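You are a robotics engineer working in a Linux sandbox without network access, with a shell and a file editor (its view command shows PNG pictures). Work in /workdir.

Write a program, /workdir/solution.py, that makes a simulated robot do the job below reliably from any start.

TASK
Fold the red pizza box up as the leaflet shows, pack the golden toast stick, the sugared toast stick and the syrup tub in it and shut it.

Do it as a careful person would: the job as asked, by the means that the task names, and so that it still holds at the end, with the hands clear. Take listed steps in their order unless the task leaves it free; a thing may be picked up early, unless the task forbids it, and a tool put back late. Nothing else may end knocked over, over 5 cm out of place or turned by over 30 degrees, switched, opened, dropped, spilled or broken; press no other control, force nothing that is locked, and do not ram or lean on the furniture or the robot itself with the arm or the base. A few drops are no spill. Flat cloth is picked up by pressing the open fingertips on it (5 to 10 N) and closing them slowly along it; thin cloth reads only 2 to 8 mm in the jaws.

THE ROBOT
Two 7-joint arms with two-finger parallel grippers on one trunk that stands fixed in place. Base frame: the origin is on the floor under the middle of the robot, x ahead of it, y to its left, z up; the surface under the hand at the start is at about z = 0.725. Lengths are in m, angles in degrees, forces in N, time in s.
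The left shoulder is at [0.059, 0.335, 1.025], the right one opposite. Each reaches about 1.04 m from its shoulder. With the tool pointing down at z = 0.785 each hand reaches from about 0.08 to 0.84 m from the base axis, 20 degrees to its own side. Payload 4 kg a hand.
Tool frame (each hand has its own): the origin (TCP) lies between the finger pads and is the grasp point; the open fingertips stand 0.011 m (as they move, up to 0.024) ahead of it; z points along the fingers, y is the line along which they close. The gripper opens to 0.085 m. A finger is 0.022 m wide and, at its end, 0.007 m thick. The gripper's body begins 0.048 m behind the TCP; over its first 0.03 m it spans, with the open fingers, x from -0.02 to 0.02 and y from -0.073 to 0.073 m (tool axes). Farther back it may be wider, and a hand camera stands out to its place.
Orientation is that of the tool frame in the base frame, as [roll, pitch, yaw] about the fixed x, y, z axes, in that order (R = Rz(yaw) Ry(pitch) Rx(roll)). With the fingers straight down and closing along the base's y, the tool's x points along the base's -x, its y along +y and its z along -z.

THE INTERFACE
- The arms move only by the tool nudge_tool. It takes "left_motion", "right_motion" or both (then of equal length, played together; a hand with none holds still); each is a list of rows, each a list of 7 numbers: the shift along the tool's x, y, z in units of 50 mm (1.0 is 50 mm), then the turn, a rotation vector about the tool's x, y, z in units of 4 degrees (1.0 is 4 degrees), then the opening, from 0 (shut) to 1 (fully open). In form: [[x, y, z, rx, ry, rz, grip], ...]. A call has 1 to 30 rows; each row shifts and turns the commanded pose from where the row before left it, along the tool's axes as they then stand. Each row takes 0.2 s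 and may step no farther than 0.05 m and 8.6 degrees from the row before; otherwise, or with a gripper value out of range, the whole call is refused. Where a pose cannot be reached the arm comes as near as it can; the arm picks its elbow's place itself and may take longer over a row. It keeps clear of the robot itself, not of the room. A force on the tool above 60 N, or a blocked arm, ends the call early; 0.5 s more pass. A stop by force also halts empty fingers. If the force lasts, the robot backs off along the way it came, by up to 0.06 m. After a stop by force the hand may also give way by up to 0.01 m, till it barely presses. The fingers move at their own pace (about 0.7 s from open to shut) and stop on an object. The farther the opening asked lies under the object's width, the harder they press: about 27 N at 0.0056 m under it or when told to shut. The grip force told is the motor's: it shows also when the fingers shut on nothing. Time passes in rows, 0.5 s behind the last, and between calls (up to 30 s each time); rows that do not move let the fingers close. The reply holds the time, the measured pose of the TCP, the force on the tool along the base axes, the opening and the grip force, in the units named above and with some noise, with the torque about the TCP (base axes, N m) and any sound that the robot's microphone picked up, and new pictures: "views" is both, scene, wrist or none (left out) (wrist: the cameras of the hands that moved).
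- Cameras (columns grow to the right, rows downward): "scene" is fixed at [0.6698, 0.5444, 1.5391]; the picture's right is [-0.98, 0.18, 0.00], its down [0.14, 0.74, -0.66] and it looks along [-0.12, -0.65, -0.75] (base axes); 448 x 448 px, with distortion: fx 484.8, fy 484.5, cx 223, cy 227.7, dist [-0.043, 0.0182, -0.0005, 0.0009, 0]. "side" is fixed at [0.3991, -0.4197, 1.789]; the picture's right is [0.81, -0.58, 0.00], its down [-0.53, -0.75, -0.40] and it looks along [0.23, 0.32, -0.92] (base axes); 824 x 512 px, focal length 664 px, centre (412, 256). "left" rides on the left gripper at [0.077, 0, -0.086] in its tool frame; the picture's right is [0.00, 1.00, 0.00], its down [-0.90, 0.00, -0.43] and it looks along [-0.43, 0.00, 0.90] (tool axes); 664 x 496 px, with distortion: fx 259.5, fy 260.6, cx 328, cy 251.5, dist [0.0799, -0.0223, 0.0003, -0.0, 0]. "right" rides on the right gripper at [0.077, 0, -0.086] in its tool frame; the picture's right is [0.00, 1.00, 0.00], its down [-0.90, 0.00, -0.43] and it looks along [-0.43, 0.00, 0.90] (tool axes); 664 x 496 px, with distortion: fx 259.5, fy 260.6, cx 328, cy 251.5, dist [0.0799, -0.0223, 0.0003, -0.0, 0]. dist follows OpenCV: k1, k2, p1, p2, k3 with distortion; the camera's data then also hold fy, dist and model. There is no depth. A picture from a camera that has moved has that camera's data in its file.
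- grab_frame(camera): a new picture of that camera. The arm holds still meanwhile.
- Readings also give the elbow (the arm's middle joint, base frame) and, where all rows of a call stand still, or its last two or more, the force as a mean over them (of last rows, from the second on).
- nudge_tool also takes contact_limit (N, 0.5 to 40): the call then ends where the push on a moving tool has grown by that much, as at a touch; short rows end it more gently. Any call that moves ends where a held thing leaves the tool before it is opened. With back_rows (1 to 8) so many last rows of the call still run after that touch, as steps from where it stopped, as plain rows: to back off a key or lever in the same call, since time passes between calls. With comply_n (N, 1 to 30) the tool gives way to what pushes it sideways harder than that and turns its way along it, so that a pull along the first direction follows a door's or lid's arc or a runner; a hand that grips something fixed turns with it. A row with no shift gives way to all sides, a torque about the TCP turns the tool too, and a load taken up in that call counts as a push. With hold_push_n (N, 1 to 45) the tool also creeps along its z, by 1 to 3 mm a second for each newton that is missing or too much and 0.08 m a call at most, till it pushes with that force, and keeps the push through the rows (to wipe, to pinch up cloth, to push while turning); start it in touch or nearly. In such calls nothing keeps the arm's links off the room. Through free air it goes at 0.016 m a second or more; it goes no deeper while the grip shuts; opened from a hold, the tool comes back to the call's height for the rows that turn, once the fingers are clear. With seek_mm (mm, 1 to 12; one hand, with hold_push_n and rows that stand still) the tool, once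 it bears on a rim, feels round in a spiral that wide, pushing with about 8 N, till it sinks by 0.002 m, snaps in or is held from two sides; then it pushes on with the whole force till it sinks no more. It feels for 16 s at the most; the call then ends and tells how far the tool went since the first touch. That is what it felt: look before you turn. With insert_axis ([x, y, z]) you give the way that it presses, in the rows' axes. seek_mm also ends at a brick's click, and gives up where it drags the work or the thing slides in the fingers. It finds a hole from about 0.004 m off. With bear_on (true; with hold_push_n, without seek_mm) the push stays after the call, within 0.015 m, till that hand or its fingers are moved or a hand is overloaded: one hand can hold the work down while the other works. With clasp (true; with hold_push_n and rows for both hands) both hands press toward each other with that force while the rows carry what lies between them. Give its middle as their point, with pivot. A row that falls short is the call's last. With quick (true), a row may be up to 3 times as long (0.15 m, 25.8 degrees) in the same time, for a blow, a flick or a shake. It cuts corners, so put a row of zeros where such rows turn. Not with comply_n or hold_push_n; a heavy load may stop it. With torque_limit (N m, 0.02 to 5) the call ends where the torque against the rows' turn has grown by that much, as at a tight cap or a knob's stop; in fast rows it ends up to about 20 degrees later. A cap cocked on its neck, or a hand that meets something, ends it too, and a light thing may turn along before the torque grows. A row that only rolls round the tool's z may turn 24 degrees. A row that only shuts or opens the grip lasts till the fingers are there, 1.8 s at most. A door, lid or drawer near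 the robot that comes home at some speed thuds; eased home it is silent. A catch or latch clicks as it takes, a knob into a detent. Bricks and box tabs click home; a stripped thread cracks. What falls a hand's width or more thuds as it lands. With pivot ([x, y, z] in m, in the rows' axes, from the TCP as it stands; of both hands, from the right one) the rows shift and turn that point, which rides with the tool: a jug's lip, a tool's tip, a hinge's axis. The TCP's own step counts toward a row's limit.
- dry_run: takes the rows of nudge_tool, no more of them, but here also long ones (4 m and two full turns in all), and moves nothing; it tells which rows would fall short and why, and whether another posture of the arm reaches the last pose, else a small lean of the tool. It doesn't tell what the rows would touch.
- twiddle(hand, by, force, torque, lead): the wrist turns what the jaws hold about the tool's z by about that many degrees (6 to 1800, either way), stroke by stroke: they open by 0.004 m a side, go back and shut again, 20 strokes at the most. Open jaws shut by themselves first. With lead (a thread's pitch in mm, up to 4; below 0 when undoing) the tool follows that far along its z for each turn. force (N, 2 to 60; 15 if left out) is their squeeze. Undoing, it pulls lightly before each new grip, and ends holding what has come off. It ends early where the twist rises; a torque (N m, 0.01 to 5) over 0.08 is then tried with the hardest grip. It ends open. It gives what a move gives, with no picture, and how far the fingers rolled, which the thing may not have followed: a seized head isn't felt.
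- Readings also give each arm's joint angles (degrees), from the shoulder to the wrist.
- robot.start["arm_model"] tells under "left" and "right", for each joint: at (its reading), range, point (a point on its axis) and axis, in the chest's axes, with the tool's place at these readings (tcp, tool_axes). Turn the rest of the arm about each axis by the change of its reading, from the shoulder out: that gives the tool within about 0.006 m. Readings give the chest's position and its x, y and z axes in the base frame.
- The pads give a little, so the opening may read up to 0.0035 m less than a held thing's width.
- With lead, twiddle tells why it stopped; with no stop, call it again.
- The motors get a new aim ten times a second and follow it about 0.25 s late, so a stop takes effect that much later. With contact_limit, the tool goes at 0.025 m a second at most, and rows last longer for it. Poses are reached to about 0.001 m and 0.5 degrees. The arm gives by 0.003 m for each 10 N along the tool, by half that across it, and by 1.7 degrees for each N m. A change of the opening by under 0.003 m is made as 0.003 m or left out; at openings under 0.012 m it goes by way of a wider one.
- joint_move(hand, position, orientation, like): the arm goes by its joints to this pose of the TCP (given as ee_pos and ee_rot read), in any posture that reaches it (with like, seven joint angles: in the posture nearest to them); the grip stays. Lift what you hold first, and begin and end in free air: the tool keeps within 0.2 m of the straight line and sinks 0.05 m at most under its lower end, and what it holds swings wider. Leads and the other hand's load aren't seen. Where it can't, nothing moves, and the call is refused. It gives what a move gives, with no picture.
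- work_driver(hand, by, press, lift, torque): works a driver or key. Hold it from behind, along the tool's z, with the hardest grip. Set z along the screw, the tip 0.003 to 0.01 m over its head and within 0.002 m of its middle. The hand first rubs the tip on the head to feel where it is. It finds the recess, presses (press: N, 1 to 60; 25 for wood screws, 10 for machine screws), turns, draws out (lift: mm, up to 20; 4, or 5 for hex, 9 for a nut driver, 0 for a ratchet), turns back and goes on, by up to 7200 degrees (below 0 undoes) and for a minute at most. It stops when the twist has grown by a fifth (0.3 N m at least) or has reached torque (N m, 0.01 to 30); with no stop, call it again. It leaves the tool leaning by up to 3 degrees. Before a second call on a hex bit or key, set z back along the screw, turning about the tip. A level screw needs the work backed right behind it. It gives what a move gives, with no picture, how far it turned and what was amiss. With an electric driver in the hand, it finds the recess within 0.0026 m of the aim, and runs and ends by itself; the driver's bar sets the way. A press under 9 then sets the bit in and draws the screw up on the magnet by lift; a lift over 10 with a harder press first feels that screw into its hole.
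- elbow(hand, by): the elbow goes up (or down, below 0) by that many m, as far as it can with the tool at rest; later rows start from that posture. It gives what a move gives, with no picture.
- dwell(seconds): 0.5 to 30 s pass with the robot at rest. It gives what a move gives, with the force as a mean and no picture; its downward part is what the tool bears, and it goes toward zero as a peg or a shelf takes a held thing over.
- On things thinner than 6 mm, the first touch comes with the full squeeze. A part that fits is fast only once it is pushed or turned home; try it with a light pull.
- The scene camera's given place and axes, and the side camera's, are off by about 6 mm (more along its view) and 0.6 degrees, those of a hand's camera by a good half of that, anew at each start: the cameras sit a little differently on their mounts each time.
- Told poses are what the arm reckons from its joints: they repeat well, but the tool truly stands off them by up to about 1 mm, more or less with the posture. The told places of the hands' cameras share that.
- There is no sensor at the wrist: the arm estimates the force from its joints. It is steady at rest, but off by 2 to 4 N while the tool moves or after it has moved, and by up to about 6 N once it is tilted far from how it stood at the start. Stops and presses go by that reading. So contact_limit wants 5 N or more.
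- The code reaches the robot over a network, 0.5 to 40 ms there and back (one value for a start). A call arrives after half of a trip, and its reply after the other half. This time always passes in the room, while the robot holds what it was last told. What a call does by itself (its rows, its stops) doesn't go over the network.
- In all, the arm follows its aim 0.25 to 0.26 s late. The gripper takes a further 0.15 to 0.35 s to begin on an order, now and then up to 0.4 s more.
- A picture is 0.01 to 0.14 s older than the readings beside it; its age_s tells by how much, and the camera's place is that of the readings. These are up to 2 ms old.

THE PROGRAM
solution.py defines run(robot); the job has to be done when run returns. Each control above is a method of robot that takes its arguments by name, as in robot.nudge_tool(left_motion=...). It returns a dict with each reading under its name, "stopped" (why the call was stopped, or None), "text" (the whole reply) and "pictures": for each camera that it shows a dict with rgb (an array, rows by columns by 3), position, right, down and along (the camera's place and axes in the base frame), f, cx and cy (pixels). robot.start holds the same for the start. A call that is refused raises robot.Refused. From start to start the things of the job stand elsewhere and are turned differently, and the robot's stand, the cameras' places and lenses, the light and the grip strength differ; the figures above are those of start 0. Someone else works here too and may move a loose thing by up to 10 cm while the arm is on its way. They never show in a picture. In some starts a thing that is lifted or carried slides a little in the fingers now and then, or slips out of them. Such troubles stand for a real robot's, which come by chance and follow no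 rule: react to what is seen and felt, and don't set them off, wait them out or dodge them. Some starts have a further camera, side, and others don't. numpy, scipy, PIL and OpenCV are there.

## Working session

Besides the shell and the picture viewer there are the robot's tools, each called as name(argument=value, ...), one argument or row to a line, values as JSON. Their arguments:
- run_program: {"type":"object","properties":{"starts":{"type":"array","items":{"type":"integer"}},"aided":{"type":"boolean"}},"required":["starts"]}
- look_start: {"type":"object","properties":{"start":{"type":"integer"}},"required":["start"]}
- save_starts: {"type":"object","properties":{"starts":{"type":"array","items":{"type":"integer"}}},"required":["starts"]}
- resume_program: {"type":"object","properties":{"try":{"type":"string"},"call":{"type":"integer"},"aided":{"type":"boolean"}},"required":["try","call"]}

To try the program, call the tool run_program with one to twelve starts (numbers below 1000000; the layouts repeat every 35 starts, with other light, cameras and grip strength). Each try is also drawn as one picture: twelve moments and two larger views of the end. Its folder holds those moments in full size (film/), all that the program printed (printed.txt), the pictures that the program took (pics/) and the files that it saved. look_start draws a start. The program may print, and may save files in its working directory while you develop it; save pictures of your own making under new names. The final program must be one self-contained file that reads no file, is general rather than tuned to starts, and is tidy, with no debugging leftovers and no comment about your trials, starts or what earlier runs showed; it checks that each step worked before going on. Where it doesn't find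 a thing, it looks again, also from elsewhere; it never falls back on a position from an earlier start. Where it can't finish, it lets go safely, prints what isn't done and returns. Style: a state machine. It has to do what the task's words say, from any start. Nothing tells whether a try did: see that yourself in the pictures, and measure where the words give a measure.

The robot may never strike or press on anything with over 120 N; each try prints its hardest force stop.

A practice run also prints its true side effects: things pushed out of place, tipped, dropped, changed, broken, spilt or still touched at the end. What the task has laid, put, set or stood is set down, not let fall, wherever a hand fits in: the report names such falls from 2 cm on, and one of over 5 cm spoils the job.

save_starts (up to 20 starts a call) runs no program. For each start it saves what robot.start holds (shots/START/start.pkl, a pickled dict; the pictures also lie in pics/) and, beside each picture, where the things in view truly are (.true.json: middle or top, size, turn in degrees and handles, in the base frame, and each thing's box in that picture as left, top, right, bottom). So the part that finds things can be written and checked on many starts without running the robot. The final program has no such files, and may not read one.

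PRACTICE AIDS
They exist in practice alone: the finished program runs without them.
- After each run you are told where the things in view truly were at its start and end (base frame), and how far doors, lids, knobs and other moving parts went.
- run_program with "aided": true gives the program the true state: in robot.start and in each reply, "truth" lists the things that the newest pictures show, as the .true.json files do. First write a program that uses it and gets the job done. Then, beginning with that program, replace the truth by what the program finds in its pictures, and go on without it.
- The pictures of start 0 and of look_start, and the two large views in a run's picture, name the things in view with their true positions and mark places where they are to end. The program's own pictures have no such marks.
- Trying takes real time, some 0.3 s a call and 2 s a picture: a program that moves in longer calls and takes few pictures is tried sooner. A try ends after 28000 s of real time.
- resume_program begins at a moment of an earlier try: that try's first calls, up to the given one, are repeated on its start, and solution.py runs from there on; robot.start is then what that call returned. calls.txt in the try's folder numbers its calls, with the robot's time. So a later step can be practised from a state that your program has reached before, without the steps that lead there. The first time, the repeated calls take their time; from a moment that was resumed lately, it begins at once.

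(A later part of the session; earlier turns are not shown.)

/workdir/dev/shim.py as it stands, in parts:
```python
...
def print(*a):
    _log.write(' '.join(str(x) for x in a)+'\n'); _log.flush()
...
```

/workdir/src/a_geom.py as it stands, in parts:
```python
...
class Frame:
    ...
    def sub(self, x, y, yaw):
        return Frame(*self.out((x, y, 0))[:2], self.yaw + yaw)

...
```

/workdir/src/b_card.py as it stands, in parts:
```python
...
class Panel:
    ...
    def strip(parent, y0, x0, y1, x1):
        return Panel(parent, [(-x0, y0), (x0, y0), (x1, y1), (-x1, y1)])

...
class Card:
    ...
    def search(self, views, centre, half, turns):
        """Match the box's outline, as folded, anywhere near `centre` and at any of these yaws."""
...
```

run_program(
  starts=[23,25,20,3],
  aided=true,
)

```text
start 23: the program ran to its end; ended at 705 s after 370 calls; force stops 0; side effects: none; picture: runs/047_start23/film.png
truly, at the start (base frame, m): red pizza box middle [0.622, -0.107, 0.726], turned -143.0 degrees; golden toast stick middle [0.675, 0.185, 0.743], turned 77.0 degrees; red pizza box inside top [0.623, -0.108, 0.728], turned -143.0 degrees; sugared toast stick middle [0.618, 0.202, 0.743], turned 68.0 degrees; syrup tub middle [0.556, 0.22, 0.747], turned 73.0 degrees; purple straw middle [0.67, 0.35, 0.8], turned 0.0 degrees; red pizza box right side middle [0.54, -0.168, 0.726], turned to -0.0 degrees (shut 90.0, open 0.0); red pizza box right front ear middle [0.476, -0.081, 0.726], turned to -0.0 degrees (shut 90.0, open 0.0); red pizza box right back ear middle [0.604, -0.253, 0.726], turned to 0.0 degrees (shut 90.0, open 0.0); yellow straw middle [0.72, 0.35, 0.8], turned 0.0 degrees; serving slate middle [0.613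, 0.203, 0.729], turned 73.0 degrees; purple straw cap middle [0.655, 0.42, 0.735], turned -90.0 degrees; red pizza box front wall middle [0.558, -0.021, 0.726], turned to -0.0 degrees (shut 90.0, open 0.0); red pizza box back wall middle [0.686, -0.193, 0.726], turned to -0.0 degrees (shut 90.0, open 0.0); red pizza box wall top middle [0.541, 0.002, 0.726], turned to -0.0 degrees (shut 90.0, open 0.0); green straw middle [0.77, 0.35, 0.8], turned 0.0 degrees
truly, at the end (base frame, m): red pizza box middle [0.512, -0.061, 0.726], turned -180.0 degrees; golden toast stick middle [0.558, -0.062, 0.738], turned 89.0 degrees; red pizza box inside top [0.512, -0.063, 0.728], turned -180.0 degrees; sugared toast stick middle [0.514, -0.059, 0.738], turned 90.0 degrees; syrup tub middle [0.474, -0.063, 0.742], turned 165.0 degrees; red pizza box lid middle [0.512, -0.068, 0.777], turned to 92.0 degrees (shut 90.0, open 0.0); red pizza box right lid wing middle [0.44, -0.065, 0.758], turned to 89.5 degrees (shut 90.0, open 0.0); red pizza box wall top middle [0.512, 0.018, 0.778], turned to 89.1 degrees (shut 90.0, open 0.0); red pizza box right side middle [0.436, -0.061, 0.752], turned to 89.2 degrees (shut 90.0, open 0.0); red pizza box right back ear middle [0.464, -0.139, 0.752], turned to 89.5 degrees (shut 90.0, open 0.0); red pizza box lid flap middle [0.512, 0.01, 0.756], turned to 87.8 degrees (shut 90.0, open 0.0); red pizza box back wall middle [0.513, -0.143, 0.752], turned to 88.0 degrees (shut 90.0, open 0.0); red pizza box right front ear middle [0.465, 0.017, 0.752], turned to 89.6 degrees (shut 90.0, open 0.0); red pizza box inner wall middle [0.512, 0.014, 0.752], turned to 90.1 degrees (shut 90.0, open 0.0); red pizza box front wall middle [0.512, 0.021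, 0.752], turned to 89.4 degrees (shut 90.0, open 0.0); red pizza box left lid wing middle [0.583, -0.064, 0.758], turned to 95.2 degrees (shut 90.0, open 0.0)
truly, parts that move: red pizza box right side turns from 90 (shut) to 0 (open) degrees: -0 at the start, -0 to 144.2 on the way, 89.2 at the end; red pizza box right front ear turns from 90 (shut) to 0 (open) degrees: -0 at the start, -22.2 to 153.8 on the way, 89.6 at the end; red pizza box right back ear turns from 90 (shut) to 0 (open) degrees: 0 at the start, -22.2 to 155.5 on the way, 89.5 at the end; red pizza box front wall turns from 90 (shut) to 0 (open) degrees: -0 at the start, -0.2 to 90.8 on the way, 89.4 at the end; red pizza box back wall turns from 90 (shut) to 0 (open) degrees: -0 at the start, -1.6 to 90.5 on the way, 88 at the end; red pizza box wall top turns from 90 (shut) to 0 (open) degrees: -0 at the start, -0 to 90.8 on the way, 89.1 at the end; red pizza box inner wall turns from 90 (shut) to 0 (open) degrees: 0 at the start, 0 to 121 on the way, 90.1 at the end; red pizza box right lid wing turns from 90 (shut) to 0 (open) degrees: 0 at the start, 0 to 166.2 on the way, 89.5 at the end
DONE None

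start 25: the program ran to its end; ended at 642 s after 319 calls; force stops 0; side effects: none; picture: runs/047_start25/film.png
truly, at the start (base frame, m): red pizza box middle [0.529, -0.072, 0.726], turned 75.0 degrees; golden toast stick middle [0.835, 0.09, 0.743], turned 86.0 degrees; red pizza box inside top [0.527, -0.072, 0.728], turned 75.0 degrees; sugared toast stick middle [0.776, 0.098, 0.743], turned 77.0 degrees; syrup tub middle [0.712, 0.108, 0.747], turned 82.0 degrees; red pizza box left side middle [0.502, -0.171, 0.726], turned to -0.0 degrees (shut 90.0, open 0.0); purple straw middle [0.67, 0.25, 0.8], turned 0.0 degrees; red pizza box left front ear middle [0.605, -0.199, 0.726], turned to -0.0 degrees (shut 90.0, open 0.0); red pizza box left back ear middle [0.399, -0.142, 0.726], turned to 0.0 degrees (shut 90.0, open 0.0); yellow straw middle [0.72, 0.25, 0.8], turned 0.0 degrees; red pizza box front wall middle [0.632, -0.101, 0.726], turned to -0.0 degrees (shut 90.0, open 0.0); red pizza box back wall middle [0.425, -0.044, 0.726], turned to -0.0 degrees (shut 90.0, open 0.0); red pizza box wall top middle [0.66, -0.108, 0.726], turned to 0.0 degrees (shut 90.0, open 0.0); red pizza box right back ear middle [0.453, 0.055, 0.726], turned to 0.0 degrees (shut 90.0, open 0.0); purple straw cap middle [0.655, 0.32, 0.735], turned -90.0 degrees; red pizza box inner wall middle [0.687, -0.116, 0.726], turned to 0.0 degrees (shut 90.0, open 0.0)
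truly, at the end (base frame, m): red pizza box middle [0.517, -0.068, 0.726], turned 178.0 degrees; golden toast stick middle [0.835, 0.09, 0.743], turned 86.0 degrees; red pizza box inside top [0.516, -0.069, 0.728], turned 178.0 degrees; sugared toast stick middle [0.776, 0.098, 0.743], turned 77.0 degrees; syrup tub middle [0.712, 0.108, 0.747], turned 82.0 degrees; red pizza box right lid wing middle [0.437, -0.262, 0.792], turned to 88.3 degrees (shut 90.0, open 0.0); red pizza box lid flap middle [0.507, -0.346, 0.817], turned to 54.5 degrees (shut 90.0, open 0.0); red pizza box lid middle [0.509, -0.268, 0.772], turned to -5.7 degrees (shut 90.0, open 0.0); red pizza box left lid wing middle [0.58, -0.268, 0.792], turned to 95.6 degrees (shut 90.0, open 0.0); red pizza box right back ear middle [0.465, -0.143, 0.753], turned to 92.6 degrees (shut 90.0, open 0.0); red pizza box back wall middle [0.513, -0.173, 0.737], turned to 24.5 degrees (shut 90.0, open 0.0); red pizza box left back ear middle [0.562, -0.15, 0.752], turned to 85.6 degrees (shut 90.0, open 0.0); purple straw middle [0.67, 0.25, 0.8], turned 0.0 degrees; red pizza box right side middle [0.44, -0.065, 0.752], turned to 88.9 degrees (shut 90.0, open 0.0); red pizza box wall top middle [0.519, 0.011, 0.778], turned to 82.9 degrees (shut 90.0, open 0.0); red pizza box left side middle [0.593, -0.071, 0.752], turned to 89.3 degrees (shut 90.0, open 0.0)
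truly, parts that move: red pizza box left side turns from 90 (shut) to 0 (open) degrees: -0 at the start, -0 to 145.5 on the way, 89.3 at the end; red pizza box left front ear turns from 90 (shut) to 0 (open) degrees: -0 at the start, -25.7 to 151.8 on the way, 89.6 at the end; red pizza box left back ear turns from 90 (shut) to 0 (open) degrees: 0 at the start, -25.7 to 149.4 on the way, 85.6 at the end; red pizza box front wall turns from 90 (shut) to 0 (open) degrees: -0 at the start, -0 to 90.6 on the way, 89.5 at the end; red pizza box back wall turns from 90 (shut) to 0 (open) degrees: -0 at the start, -1.8 to 89.3 on the way, 24.5 at the end; red pizza box wall top turns from 90 (shut) to 0 (open) degrees: 0 at the start, 0 to 84 on the way, 82.9 at the end; red pizza box right back ear turns from 90 (shut) to 0 (open) degrees: 0 at the start, -23.1 to 161.5 on the way, 92.6 at the end; red pizza box inner wall turns from 90 (shut) to 0 (open) degrees: 0 at the start, 0 to 122.7 on the way, 96.2 at the end
['folding the box', 'packing the golden toast stick', 'packing the sugared toast stick', 'packing the syrup tub', 'shutting the box']

start 20: the program ran to its end; ended at 639 s after 318 calls; force stops 0; side effects: none; picture: runs/047_start20/film.png
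truly, at the start (base frame, m): red pizza box middle [0.58, -0.239, 0.726], turned 128.0 degrees; golden toast stick middle [0.562, 0.051, 0.743], turned -97.0 degrees; red pizza box inside top [0.578, -0.24, 0.728], turned 128.0 degrees; sugared toast stick middle [0.621, 0.04, 0.743], turned -106.0 degrees; syrup tub middle [0.685, 0.027, 0.747], turned -101.0 degrees; purple straw middle [0.67, 0.2, 0.8], turned 0.0 degrees; red pizza box back wall middle [0.495, -0.305, 0.726], turned to -0.0 degrees (shut 90.0, open 0.0); red pizza box left back ear middle [0.559, -0.385, 0.726], turned to 0.0 degrees (shut 90.0, open 0.0); red pizza box left side middle [0.643, -0.319, 0.726], turned to -0.0 degrees (shut 90.0, open 0.0); yellow straw middle [0.72, 0.2, 0.8], turned 0.0 degrees; serving slate middle [0.626, 0.039, 0.729], turned -101.0 degrees; red pizza box right back ear middle [0.433, -0.225, 0.726], turned to 0.0 degrees (shut 90.0, open 0.0); red pizza box lid middle [0.415, -0.368, 0.726], turned to 0.0 degrees (shut 90.0, open 0.0); red pizza box right side middle [0.516, -0.159, 0.726], turned to -0.0 degrees (shut 90.0, open 0.0); red pizza box left lid wing middle [0.469, -0.442, 0.726], turned to 0.0 degrees (shut 90.0, open 0.0); red pizza box front wall middle [0.664, -0.173, 0.726], turned to -0.0 degrees (shut 90.0, open 0.0)
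truly, at the end (base frame, m): red pizza box middle [0.516, -0.146, 0.726], turned 178.0 degrees; golden toast stick middle [0.562, 0.051, 0.743], turned -97.0 degrees; red pizza box inside top [0.516, -0.148, 0.728], turned 178.0 degrees; sugared toast stick middle [0.621, 0.04, 0.743], turned -106.0 degrees; syrup tub middle [0.685, 0.027, 0.747], turned -101.0 degrees; red pizza box right lid wing middle [0.436, -0.327, 0.811], turned to 88.1 degrees (shut 90.0, open 0.0); red pizza box lid flap middle [0.506, -0.405, 0.852], turned to 54.9 degrees (shut 90.0, open 0.0); red pizza box lid middle [0.509, -0.337, 0.792], turned to -1.1 degrees (shut 90.0, open 0.0); red pizza box right back ear middle [0.465, -0.222, 0.752], turned to 92.2 degrees (shut 90.0, open 0.0); red pizza box left lid wing middle [0.579, -0.333, 0.811], turned to 95.6 degrees (shut 90.0, open 0.0); red pizza box right side middle [0.439, -0.143, 0.752], turned to 89.1 degrees (shut 90.0, open 0.0); red pizza box back wall middle [0.512, -0.25, 0.74], turned to 31.6 degrees (shut 90.0, open 0.0); red pizza box left back ear middle [0.561, -0.229, 0.752], turned to 85.8 degrees (shut 90.0, open 0.0); red pizza box wall top middle [0.519, -0.068, 0.778], turned to 88.4 degrees (shut 90.0, open 0.0); purple straw middle [0.67, 0.2, 0.8], turned 0.0 degrees; red pizza box left side middle [0.593, -0.149, 0.752], turned to 89.7 degrees (shut 90.0, open 0.0)
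truly, parts that move: red pizza box back wall turns from 90 (shut) to 0 (open) degrees: -0 at the start, -0.9 to 90.5 on the way, 31.6 at the end; red pizza box left back ear turns from 90 (shut) to 0 (open) degrees: 0 at the start, -17.4 to 149.9 on the way, 85.8 at the end; red pizza box left side turns from 90 (shut) to 0 (open) degrees: -0 at the start, -0 to 142.5 on the way, 89.7 at the end; red pizza box right back ear turns from 90 (shut) to 0 (open) degrees: 0 at the start, -25.1 to 161.1 on the way, 92.2 at the end; red pizza box lid turns from 90 (shut) to 0 (open) degrees: 0 at the start, -1.1 to 0.2 on the way, -1.1 at the end; red pizza box right side turns from 90 (shut) to 0 (open) degrees: -0 at the start, -0 to 145.3 on the way, 89.1 at the end; red pizza box left lid wing turns from 90 (shut) to 0 (open) degrees: 0 at the start, 0 to 163.4 on the way, 95.6 at the end; red pizza box front wall turns from 90 (shut) to 0 (open) degrees: -0 at the start, -0 to 92.1 on the way, 89.4 at the end
['folding the box', 'packing the golden toast stick', 'packing the sugared toast stick', 'packing the syrup tub', 'shutting the box']

start 3: the program ran to its end; ended at 662 s after 330 calls; force stops 0; side effects: none; picture: runs/047_start3/film.png
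truly, at the start (base frame, m): red pizza box middle [0.534, -0.013, 0.726], turned 68.0 degrees; golden toast stick middle [0.702, 0.221, 0.743], turned 107.0 degrees; red pizza box inside top [0.533, -0.013, 0.728], turned 68.0 degrees; sugared toast stick middle [0.644, 0.208, 0.743], turned 98.0 degrees; syrup tub middle [0.58, 0.194, 0.747], turned 103.0 degrees; red pizza box left side middle [0.497, -0.108, 0.726], turned to -0.0 degrees (shut 90.0, open 0.0); red pizza box left front ear middle [0.597, -0.148, 0.726], turned to -0.0 degrees (shut 90.0, open 0.0); purple straw middle [0.62, 0.35, 0.8], turned 0.0 degrees; red pizza box front wall middle [0.634, -0.053, 0.726], turned to -0.0 degrees (shut 90.0, open 0.0); red pizza box wall top middle [0.661, -0.064, 0.726], turned to -0.0 degrees (shut 90.0, open 0.0); red pizza box left back ear middle [0.397, -0.069, 0.726], turned to 0.0 degrees (shut 90.0, open 0.0); yellow straw middle [0.67, 0.35, 0.8], turned 0.0 degrees; red pizza box inner wall middle [0.687, -0.074, 0.726], turned to -0.0 degrees (shut 90.0, open 0.0); red pizza box back wall middle [0.435, 0.026, 0.726], turned to -0.0 degrees (shut 90.0, open 0.0); red pizza box right side middle [0.572, 0.081, 0.726], turned to -0.0 degrees (shut 90.0, open 0.0); red pizza box right front ear middle [0.672, 0.042, 0.726], turned to -0.0 degrees (shut 90.0, open 0.0)
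truly, at the end (base frame, m): red pizza box middle [0.513, -0.067, 0.726], turned 180.0 degrees; golden toast stick middle [0.702, 0.221, 0.743], turned 107.0 degrees; red pizza box inside top [0.513, -0.069, 0.728], turned 180.0 degrees; sugared toast stick middle [0.644, 0.208, 0.743], turned 98.0 degrees; syrup tub middle [0.58, 0.194, 0.747], turned 103.0 degrees; red pizza box right lid wing middle [0.441, -0.262, 0.796], turned to 90.5 degrees (shut 90.0, open 0.0); red pizza box lid flap middle [0.513, -0.341, 0.826], turned to 55.6 degrees (shut 90.0, open 0.0); red pizza box lid middle [0.513, -0.266, 0.776], turned to -1.5 degrees (shut 90.0, open 0.0); red pizza box left lid wing middle [0.583, -0.262, 0.796], turned to 96.6 degrees (shut 90.0, open 0.0); red pizza box right back ear middle [0.465, -0.145, 0.752], turned to 90.1 degrees (shut 90.0, open 0.0); red pizza box back wall middle [0.513, -0.172, 0.737], turned to 23.8 degrees (shut 90.0, open 0.0); red pizza box left back ear middle [0.561, -0.147, 0.752], turned to 87.1 degrees (shut 90.0, open 0.0); purple straw middle [0.62, 0.35, 0.8], turned 0.0 degrees; red pizza box right side middle [0.436, -0.067, 0.752], turned to 89.0 degrees (shut 90.0, open 0.0); yellow straw middle [0.67, 0.35, 0.8], turned 0.0 degrees; red pizza box wall top middle [0.514, 0.011, 0.778], turned to 87.1 degrees (shut 90.0, open 0.0)
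truly, parts that move: red pizza box left side turns from 90 (shut) to 0 (open) degrees: -0 at the start, -0 to 145.2 on the way, 89.4 at the end; red pizza box left front ear turns from 90 (shut) to 0 (open) degrees: -0 at the start, -24.8 to 152.4 on the way, 89.6 at the end; red pizza box front wall turns from 90 (shut) to 0 (open) degrees: -0 at the start, -0 to 90.8 on the way, 89.4 at the end; red pizza box wall top turns from 90 (shut) to 0 (open) degrees: -0 at the start, -0 to 88.3 on the way, 87.1 at the end; red pizza box left back ear turns from 90 (shut) to 0 (open) degrees: 0 at the start, -24.7 to 151.8 on the way, 87.1 at the end; red pizza box inner wall turns from 90 (shut) to 0 (open) degrees: -0 at the start, -0 to 123.7 on the way, 92.1 at the end; red pizza box back wall turns from 90 (shut) to 0 (open) degrees: -0 at the start, -1.5 to 88.8 on the way, 23.8 at the end; red pizza box right side turns from 90 (shut) to 0 (open) degrees: -0 at the start, -0 to 144 on the way, 89 at the end
['folding the box', 'packing the golden toast stick', 'packing the sugared toast stick', 'packing the syrup tub', 'shutting the box']
```

```bash
cd /workdir; cat > dev/s <<'E'
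#!/usr/bin/env python3
"""summary of runs: states, and anything odd"""
import sys,glob,re
for pat in sys.argv[1:]:
  for d in sorted(glob.glob(f'/workdir/runs/{pat}*')):
    print('---',d.split('/')[-1]); line=''
    for l in open(d+'/log.txt'):
        l=re.sub(' +',' ',l.strip()).split('; the commanded')[0]; odd=False
        m=re.match(r'== (\w+) @ (\d+)',l)
        if m: line+=f' {m.group(1).split("_")[-1][:5]}@{m.group(2)}'; continue
        if l.startswith('['):
            F=[float(x) for f in re.findall(r'F\[([^\]]*)\]',l) for x in f.split()]
            odd='ELBOW' in l or ' Q [' in l or max(map(abs,F),default=0)>46 or re.search(r'tilt ([3-9]|\d\d)',l)
        elif l.startswith('SEE'):
            e=re.search(r'err (\S+) (\S+) (\S+)',l); f,mi=map(int,re.search(r'\((\d+), (\d+)\)',l).groups())
            odd='BAD' in l or mi>f/3 or (e and 'sides' in line+seen_ and (max(abs(float(e.group(1))),abs(float(e.group(2))))>4.5 or abs(float(e.group(3)))>1.5)) or any(abs(int(a)-int(b))>12 for a,b in re.findall(r'=(-?\d+)\((-?\d+)\)',l))
        elif l.startswith('FOOD'):
            e=re.search(r'err (\S+) (\S+)',l); odd='False' in l or (e and max(abs(float(e.group(1))),abs(float(e.group(2))))>4.5)
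        else: odd=not ('click, click' in l or ('left the tool' in l and l.startswith('!!')))
        seen_=globals().get('seen_','') if 'surve' not in line else ''
        if odd:
            if line: print(line); seen_+=line; line=''
            print('    ',l[:210])
E
chmod +x dev/s; dev/s 047
```

```text
--- 047_start20
 surve@0 calib@9 sides@32 sides@56 sides@92 ears@97 ears@113 ears@132 front@136 front@158 front@162 tray@182
     SEE 187 right ok (199, 8) at 520 -254 182.6 err 0.6 1.0 0.6 IW=121(91) FW=90(89) 1.8s
 lid@187 lid@221 lid@246
     [257] 499s press<pin l [-42 193 4] e[-2 1 8] F[ 5 -2 10] w0/22 ELBOW 1.117 [ 41 78 -20 33 -4 49 -40] || 509 -153 180 IW=91 LF=55 LS=90 RS=89 LW=96 LFE=90 LBE=86 RBE=92
     [258] 500s press<pin l [-43 195 3] e[-2 2 19] F[ 8 -5 22] w0/21 ELBOW 1.116 [ 41 78 -20 34 -4 48 -39] || 510 -154 180 IW=91 LF=55 LS=90 RS=89 LW=96 LFE=90 LBE=86 RBE=92
     [265] 509s pry<crease l [-43 193 3] e[-4 3 19] F[ 6 -2 18] w0/22 ELBOW 1.114 [ 40 78 -22 34 -2 48 -40] | r [137 206 23] e[ 0 1 -0] F[ 1 -2 1] w0/22 || 511 -154 180 IW=91 LF=55 LS=90 RS=89 LW=96 RW=15 LFE=90 LBE
 lid@272 back@277
     !! 285 ['the right wrist leant on something, up to 14 N']
     SNAG raise_back: an arm touched something
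     !! 286 ['the left forearm leant on something, up to 15 N']
     letting go: an arm touched something
     GAP 288 1 [-60. -8. -85.] [ -11. -39. -111.]
 back@290
     SEE 294 right BAD (32, 98) at 510 -172 177.6 err -6.3 -26.0 -0.4 0.7s
     SEE 294 right BAD (32, 79) at 641 -284 267.6 err 124.5 -137.7 89.6 0.7s
     SNAG raise_back: the box is not to be made out
 back@298
     SEE 302 right BAD (48, 100) at 510 -173 177.8 err -6.0 -26.8 -0.2 0.6s
     SEE 302 right BAD (33, 80) at 638 -284 267.5 err 122.2 -137.7 89.5 0.6s
     SNAG raise_back: the box is not to be made out
 back@306
     SEE 310 right BAD (31, 98) at 510 -172 177.8 err -6.4 -25.6 -0.2 0.7s
     SEE 310 right BAD (33, 78) at 640 -283 267.6 err 123.6 -137.4 89.6 0.6s
     SNAG raise_back: the box is not to be made out
 back@314
     TROUBLE raising the back wall failed 4 times
--- 047_start23
 surve@0 calib@9 sides@33 sides@57 sides@93 ears@98 ears@114 ears@133 front@137 front@160 front@164 tray@183
     SEE 188 right ok (204, 1) at 516 -143 181.3 err 1.4 -1.7 0.3 IW=121(90) FW=90(89) 1.7s
 lid@188 lid@223 lid@248 lid@274 back@279 pack@293 pack@312 pack@332 pack@351 shut@351 shut@366
     DONE None
--- 047_start25
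 surve@0 calib@9 sides@34 sides@57 sides@94 ears@99 ears@115 ears@134 front@138 front@160 front@164 tray@182
     SEE 187 right ok (202, 9) at 519 -153 182.9 err 0.2 1.0 -0.1 IW=121(96) FW=90(90) 1.9s
 lid@187
     SEE 195 right ok (147, 52) at 519 -152 182.8 err 0.4 2.0 -0.2 0.8s
 lid@221 lid@246 lid@272 back@277
     !! 285 ['right hand out of reach, approached as far as the arm can: row 15 (row 15: the arm would meet the other arm; short by 0.01 m and 1.0 degrees)', 'the right wrist leant on something, up to 19 N']
     SNAG raise_back: a pose is out of reach
     !! 286 ['the right wrist leant on something, up to 10 N']
     letting go: an arm touched something
     GAP 288 4 [-19. 16. -19.] [-19. -66. -42.]
     GAP 289 4 [-19. 16. -19.] [-19. -66. -42.]
 back@291
     SEE 295 right BAD (70, 126) at 520 -65 176.8 err 3.2 2.9 -1.2 0.7s
     SEE 295 right BAD (11, 90) at 526 -144 4.7 err 8.7 -75.6 -173.3 0.6s
     SNAG raise_back: the box is not to be made out
 back@299
     SEE 303 right BAD (70, 125) at 520 -65 176.9 err 3.3 2.6 -1.1 0.6s
     SEE 303 right BAD (18, 112) at 536 -131 10.2 err 18.6 -62.7 -167.8 0.6s
     SNAG raise_back: the box is not to be made out
 back@307
     SEE 311 right BAD (70, 126) at 520 -66 176.7 err 3.5 2.3 -1.3 0.7s
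     SEE 311 right BAD (43, 38) at 520 -102 357.7 err 3.0 -34.4 179.7 0.7s
     SNAG raise_back: the box is not to be made out
 back@315
     TROUBLE raising the back wall failed 4 times
--- 047_start3
 surve@0 calib@9 sides@44 sides@67 sides@104 ears@109 ears@125 ears@144 front@148 front@171 front@175 tray@193
     SEE 198 right ok (200, 10) at 516 -146 182.3 err 0.2 0.1 0.3 IW=121(92) FW=90(89) 1.9s
 lid@198 lid@232 lid@257 lid@283 back@288
     !! 296 ['right hand out of reach, approached as far as the arm can: row 15 (row 15: the arm would meet the other arm; short by 0.009 m and 1.0 degrees)']
     SNAG raise_back: a pose is out of reach
     !! 297 ['the right wrist leant on something, up to 7 N']
     letting go: an arm touched something
     GAP 299 4 [-19. 17. -26.] [-19. -66. -50.]
     GAP 300 4 [-19. 17. -26.] [-19. -66. -50.]
 back@302
     SEE 306 right BAD (75, 113) at 518 -69 179.7 err 5.0 -2.2 -0.3 0.7s
     SEE 306 right BAD (96, 70) at 518 -17 179.8 err 5.0 49.7 -0.2 0.6s
     SNAG raise_back: the box is not to be made out
 back@310
     SEE 314 right BAD (61, 122) at 515 -68 180.4 err 2.3 -1.3 0.4 0.6s
     SEE 314 right BAD (97, 65) at 513 -20 180.4 err -0.4 46.6 0.4 0.7s
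     SNAG raise_back: the box is not to be made out
 back@318
     SEE 322 right BAD (60, 121) at 515 -68 180.5 err 2.1 -0.9 0.5 0.7s
     SEE 322 right BAD (103, 64) at 517 -22 180.0 err 4.5 44.8 -0.0 0.7s
     SNAG raise_back: the box is not to be made out
 back@326
     TROUBLE raising the back wall failed 4 times
```

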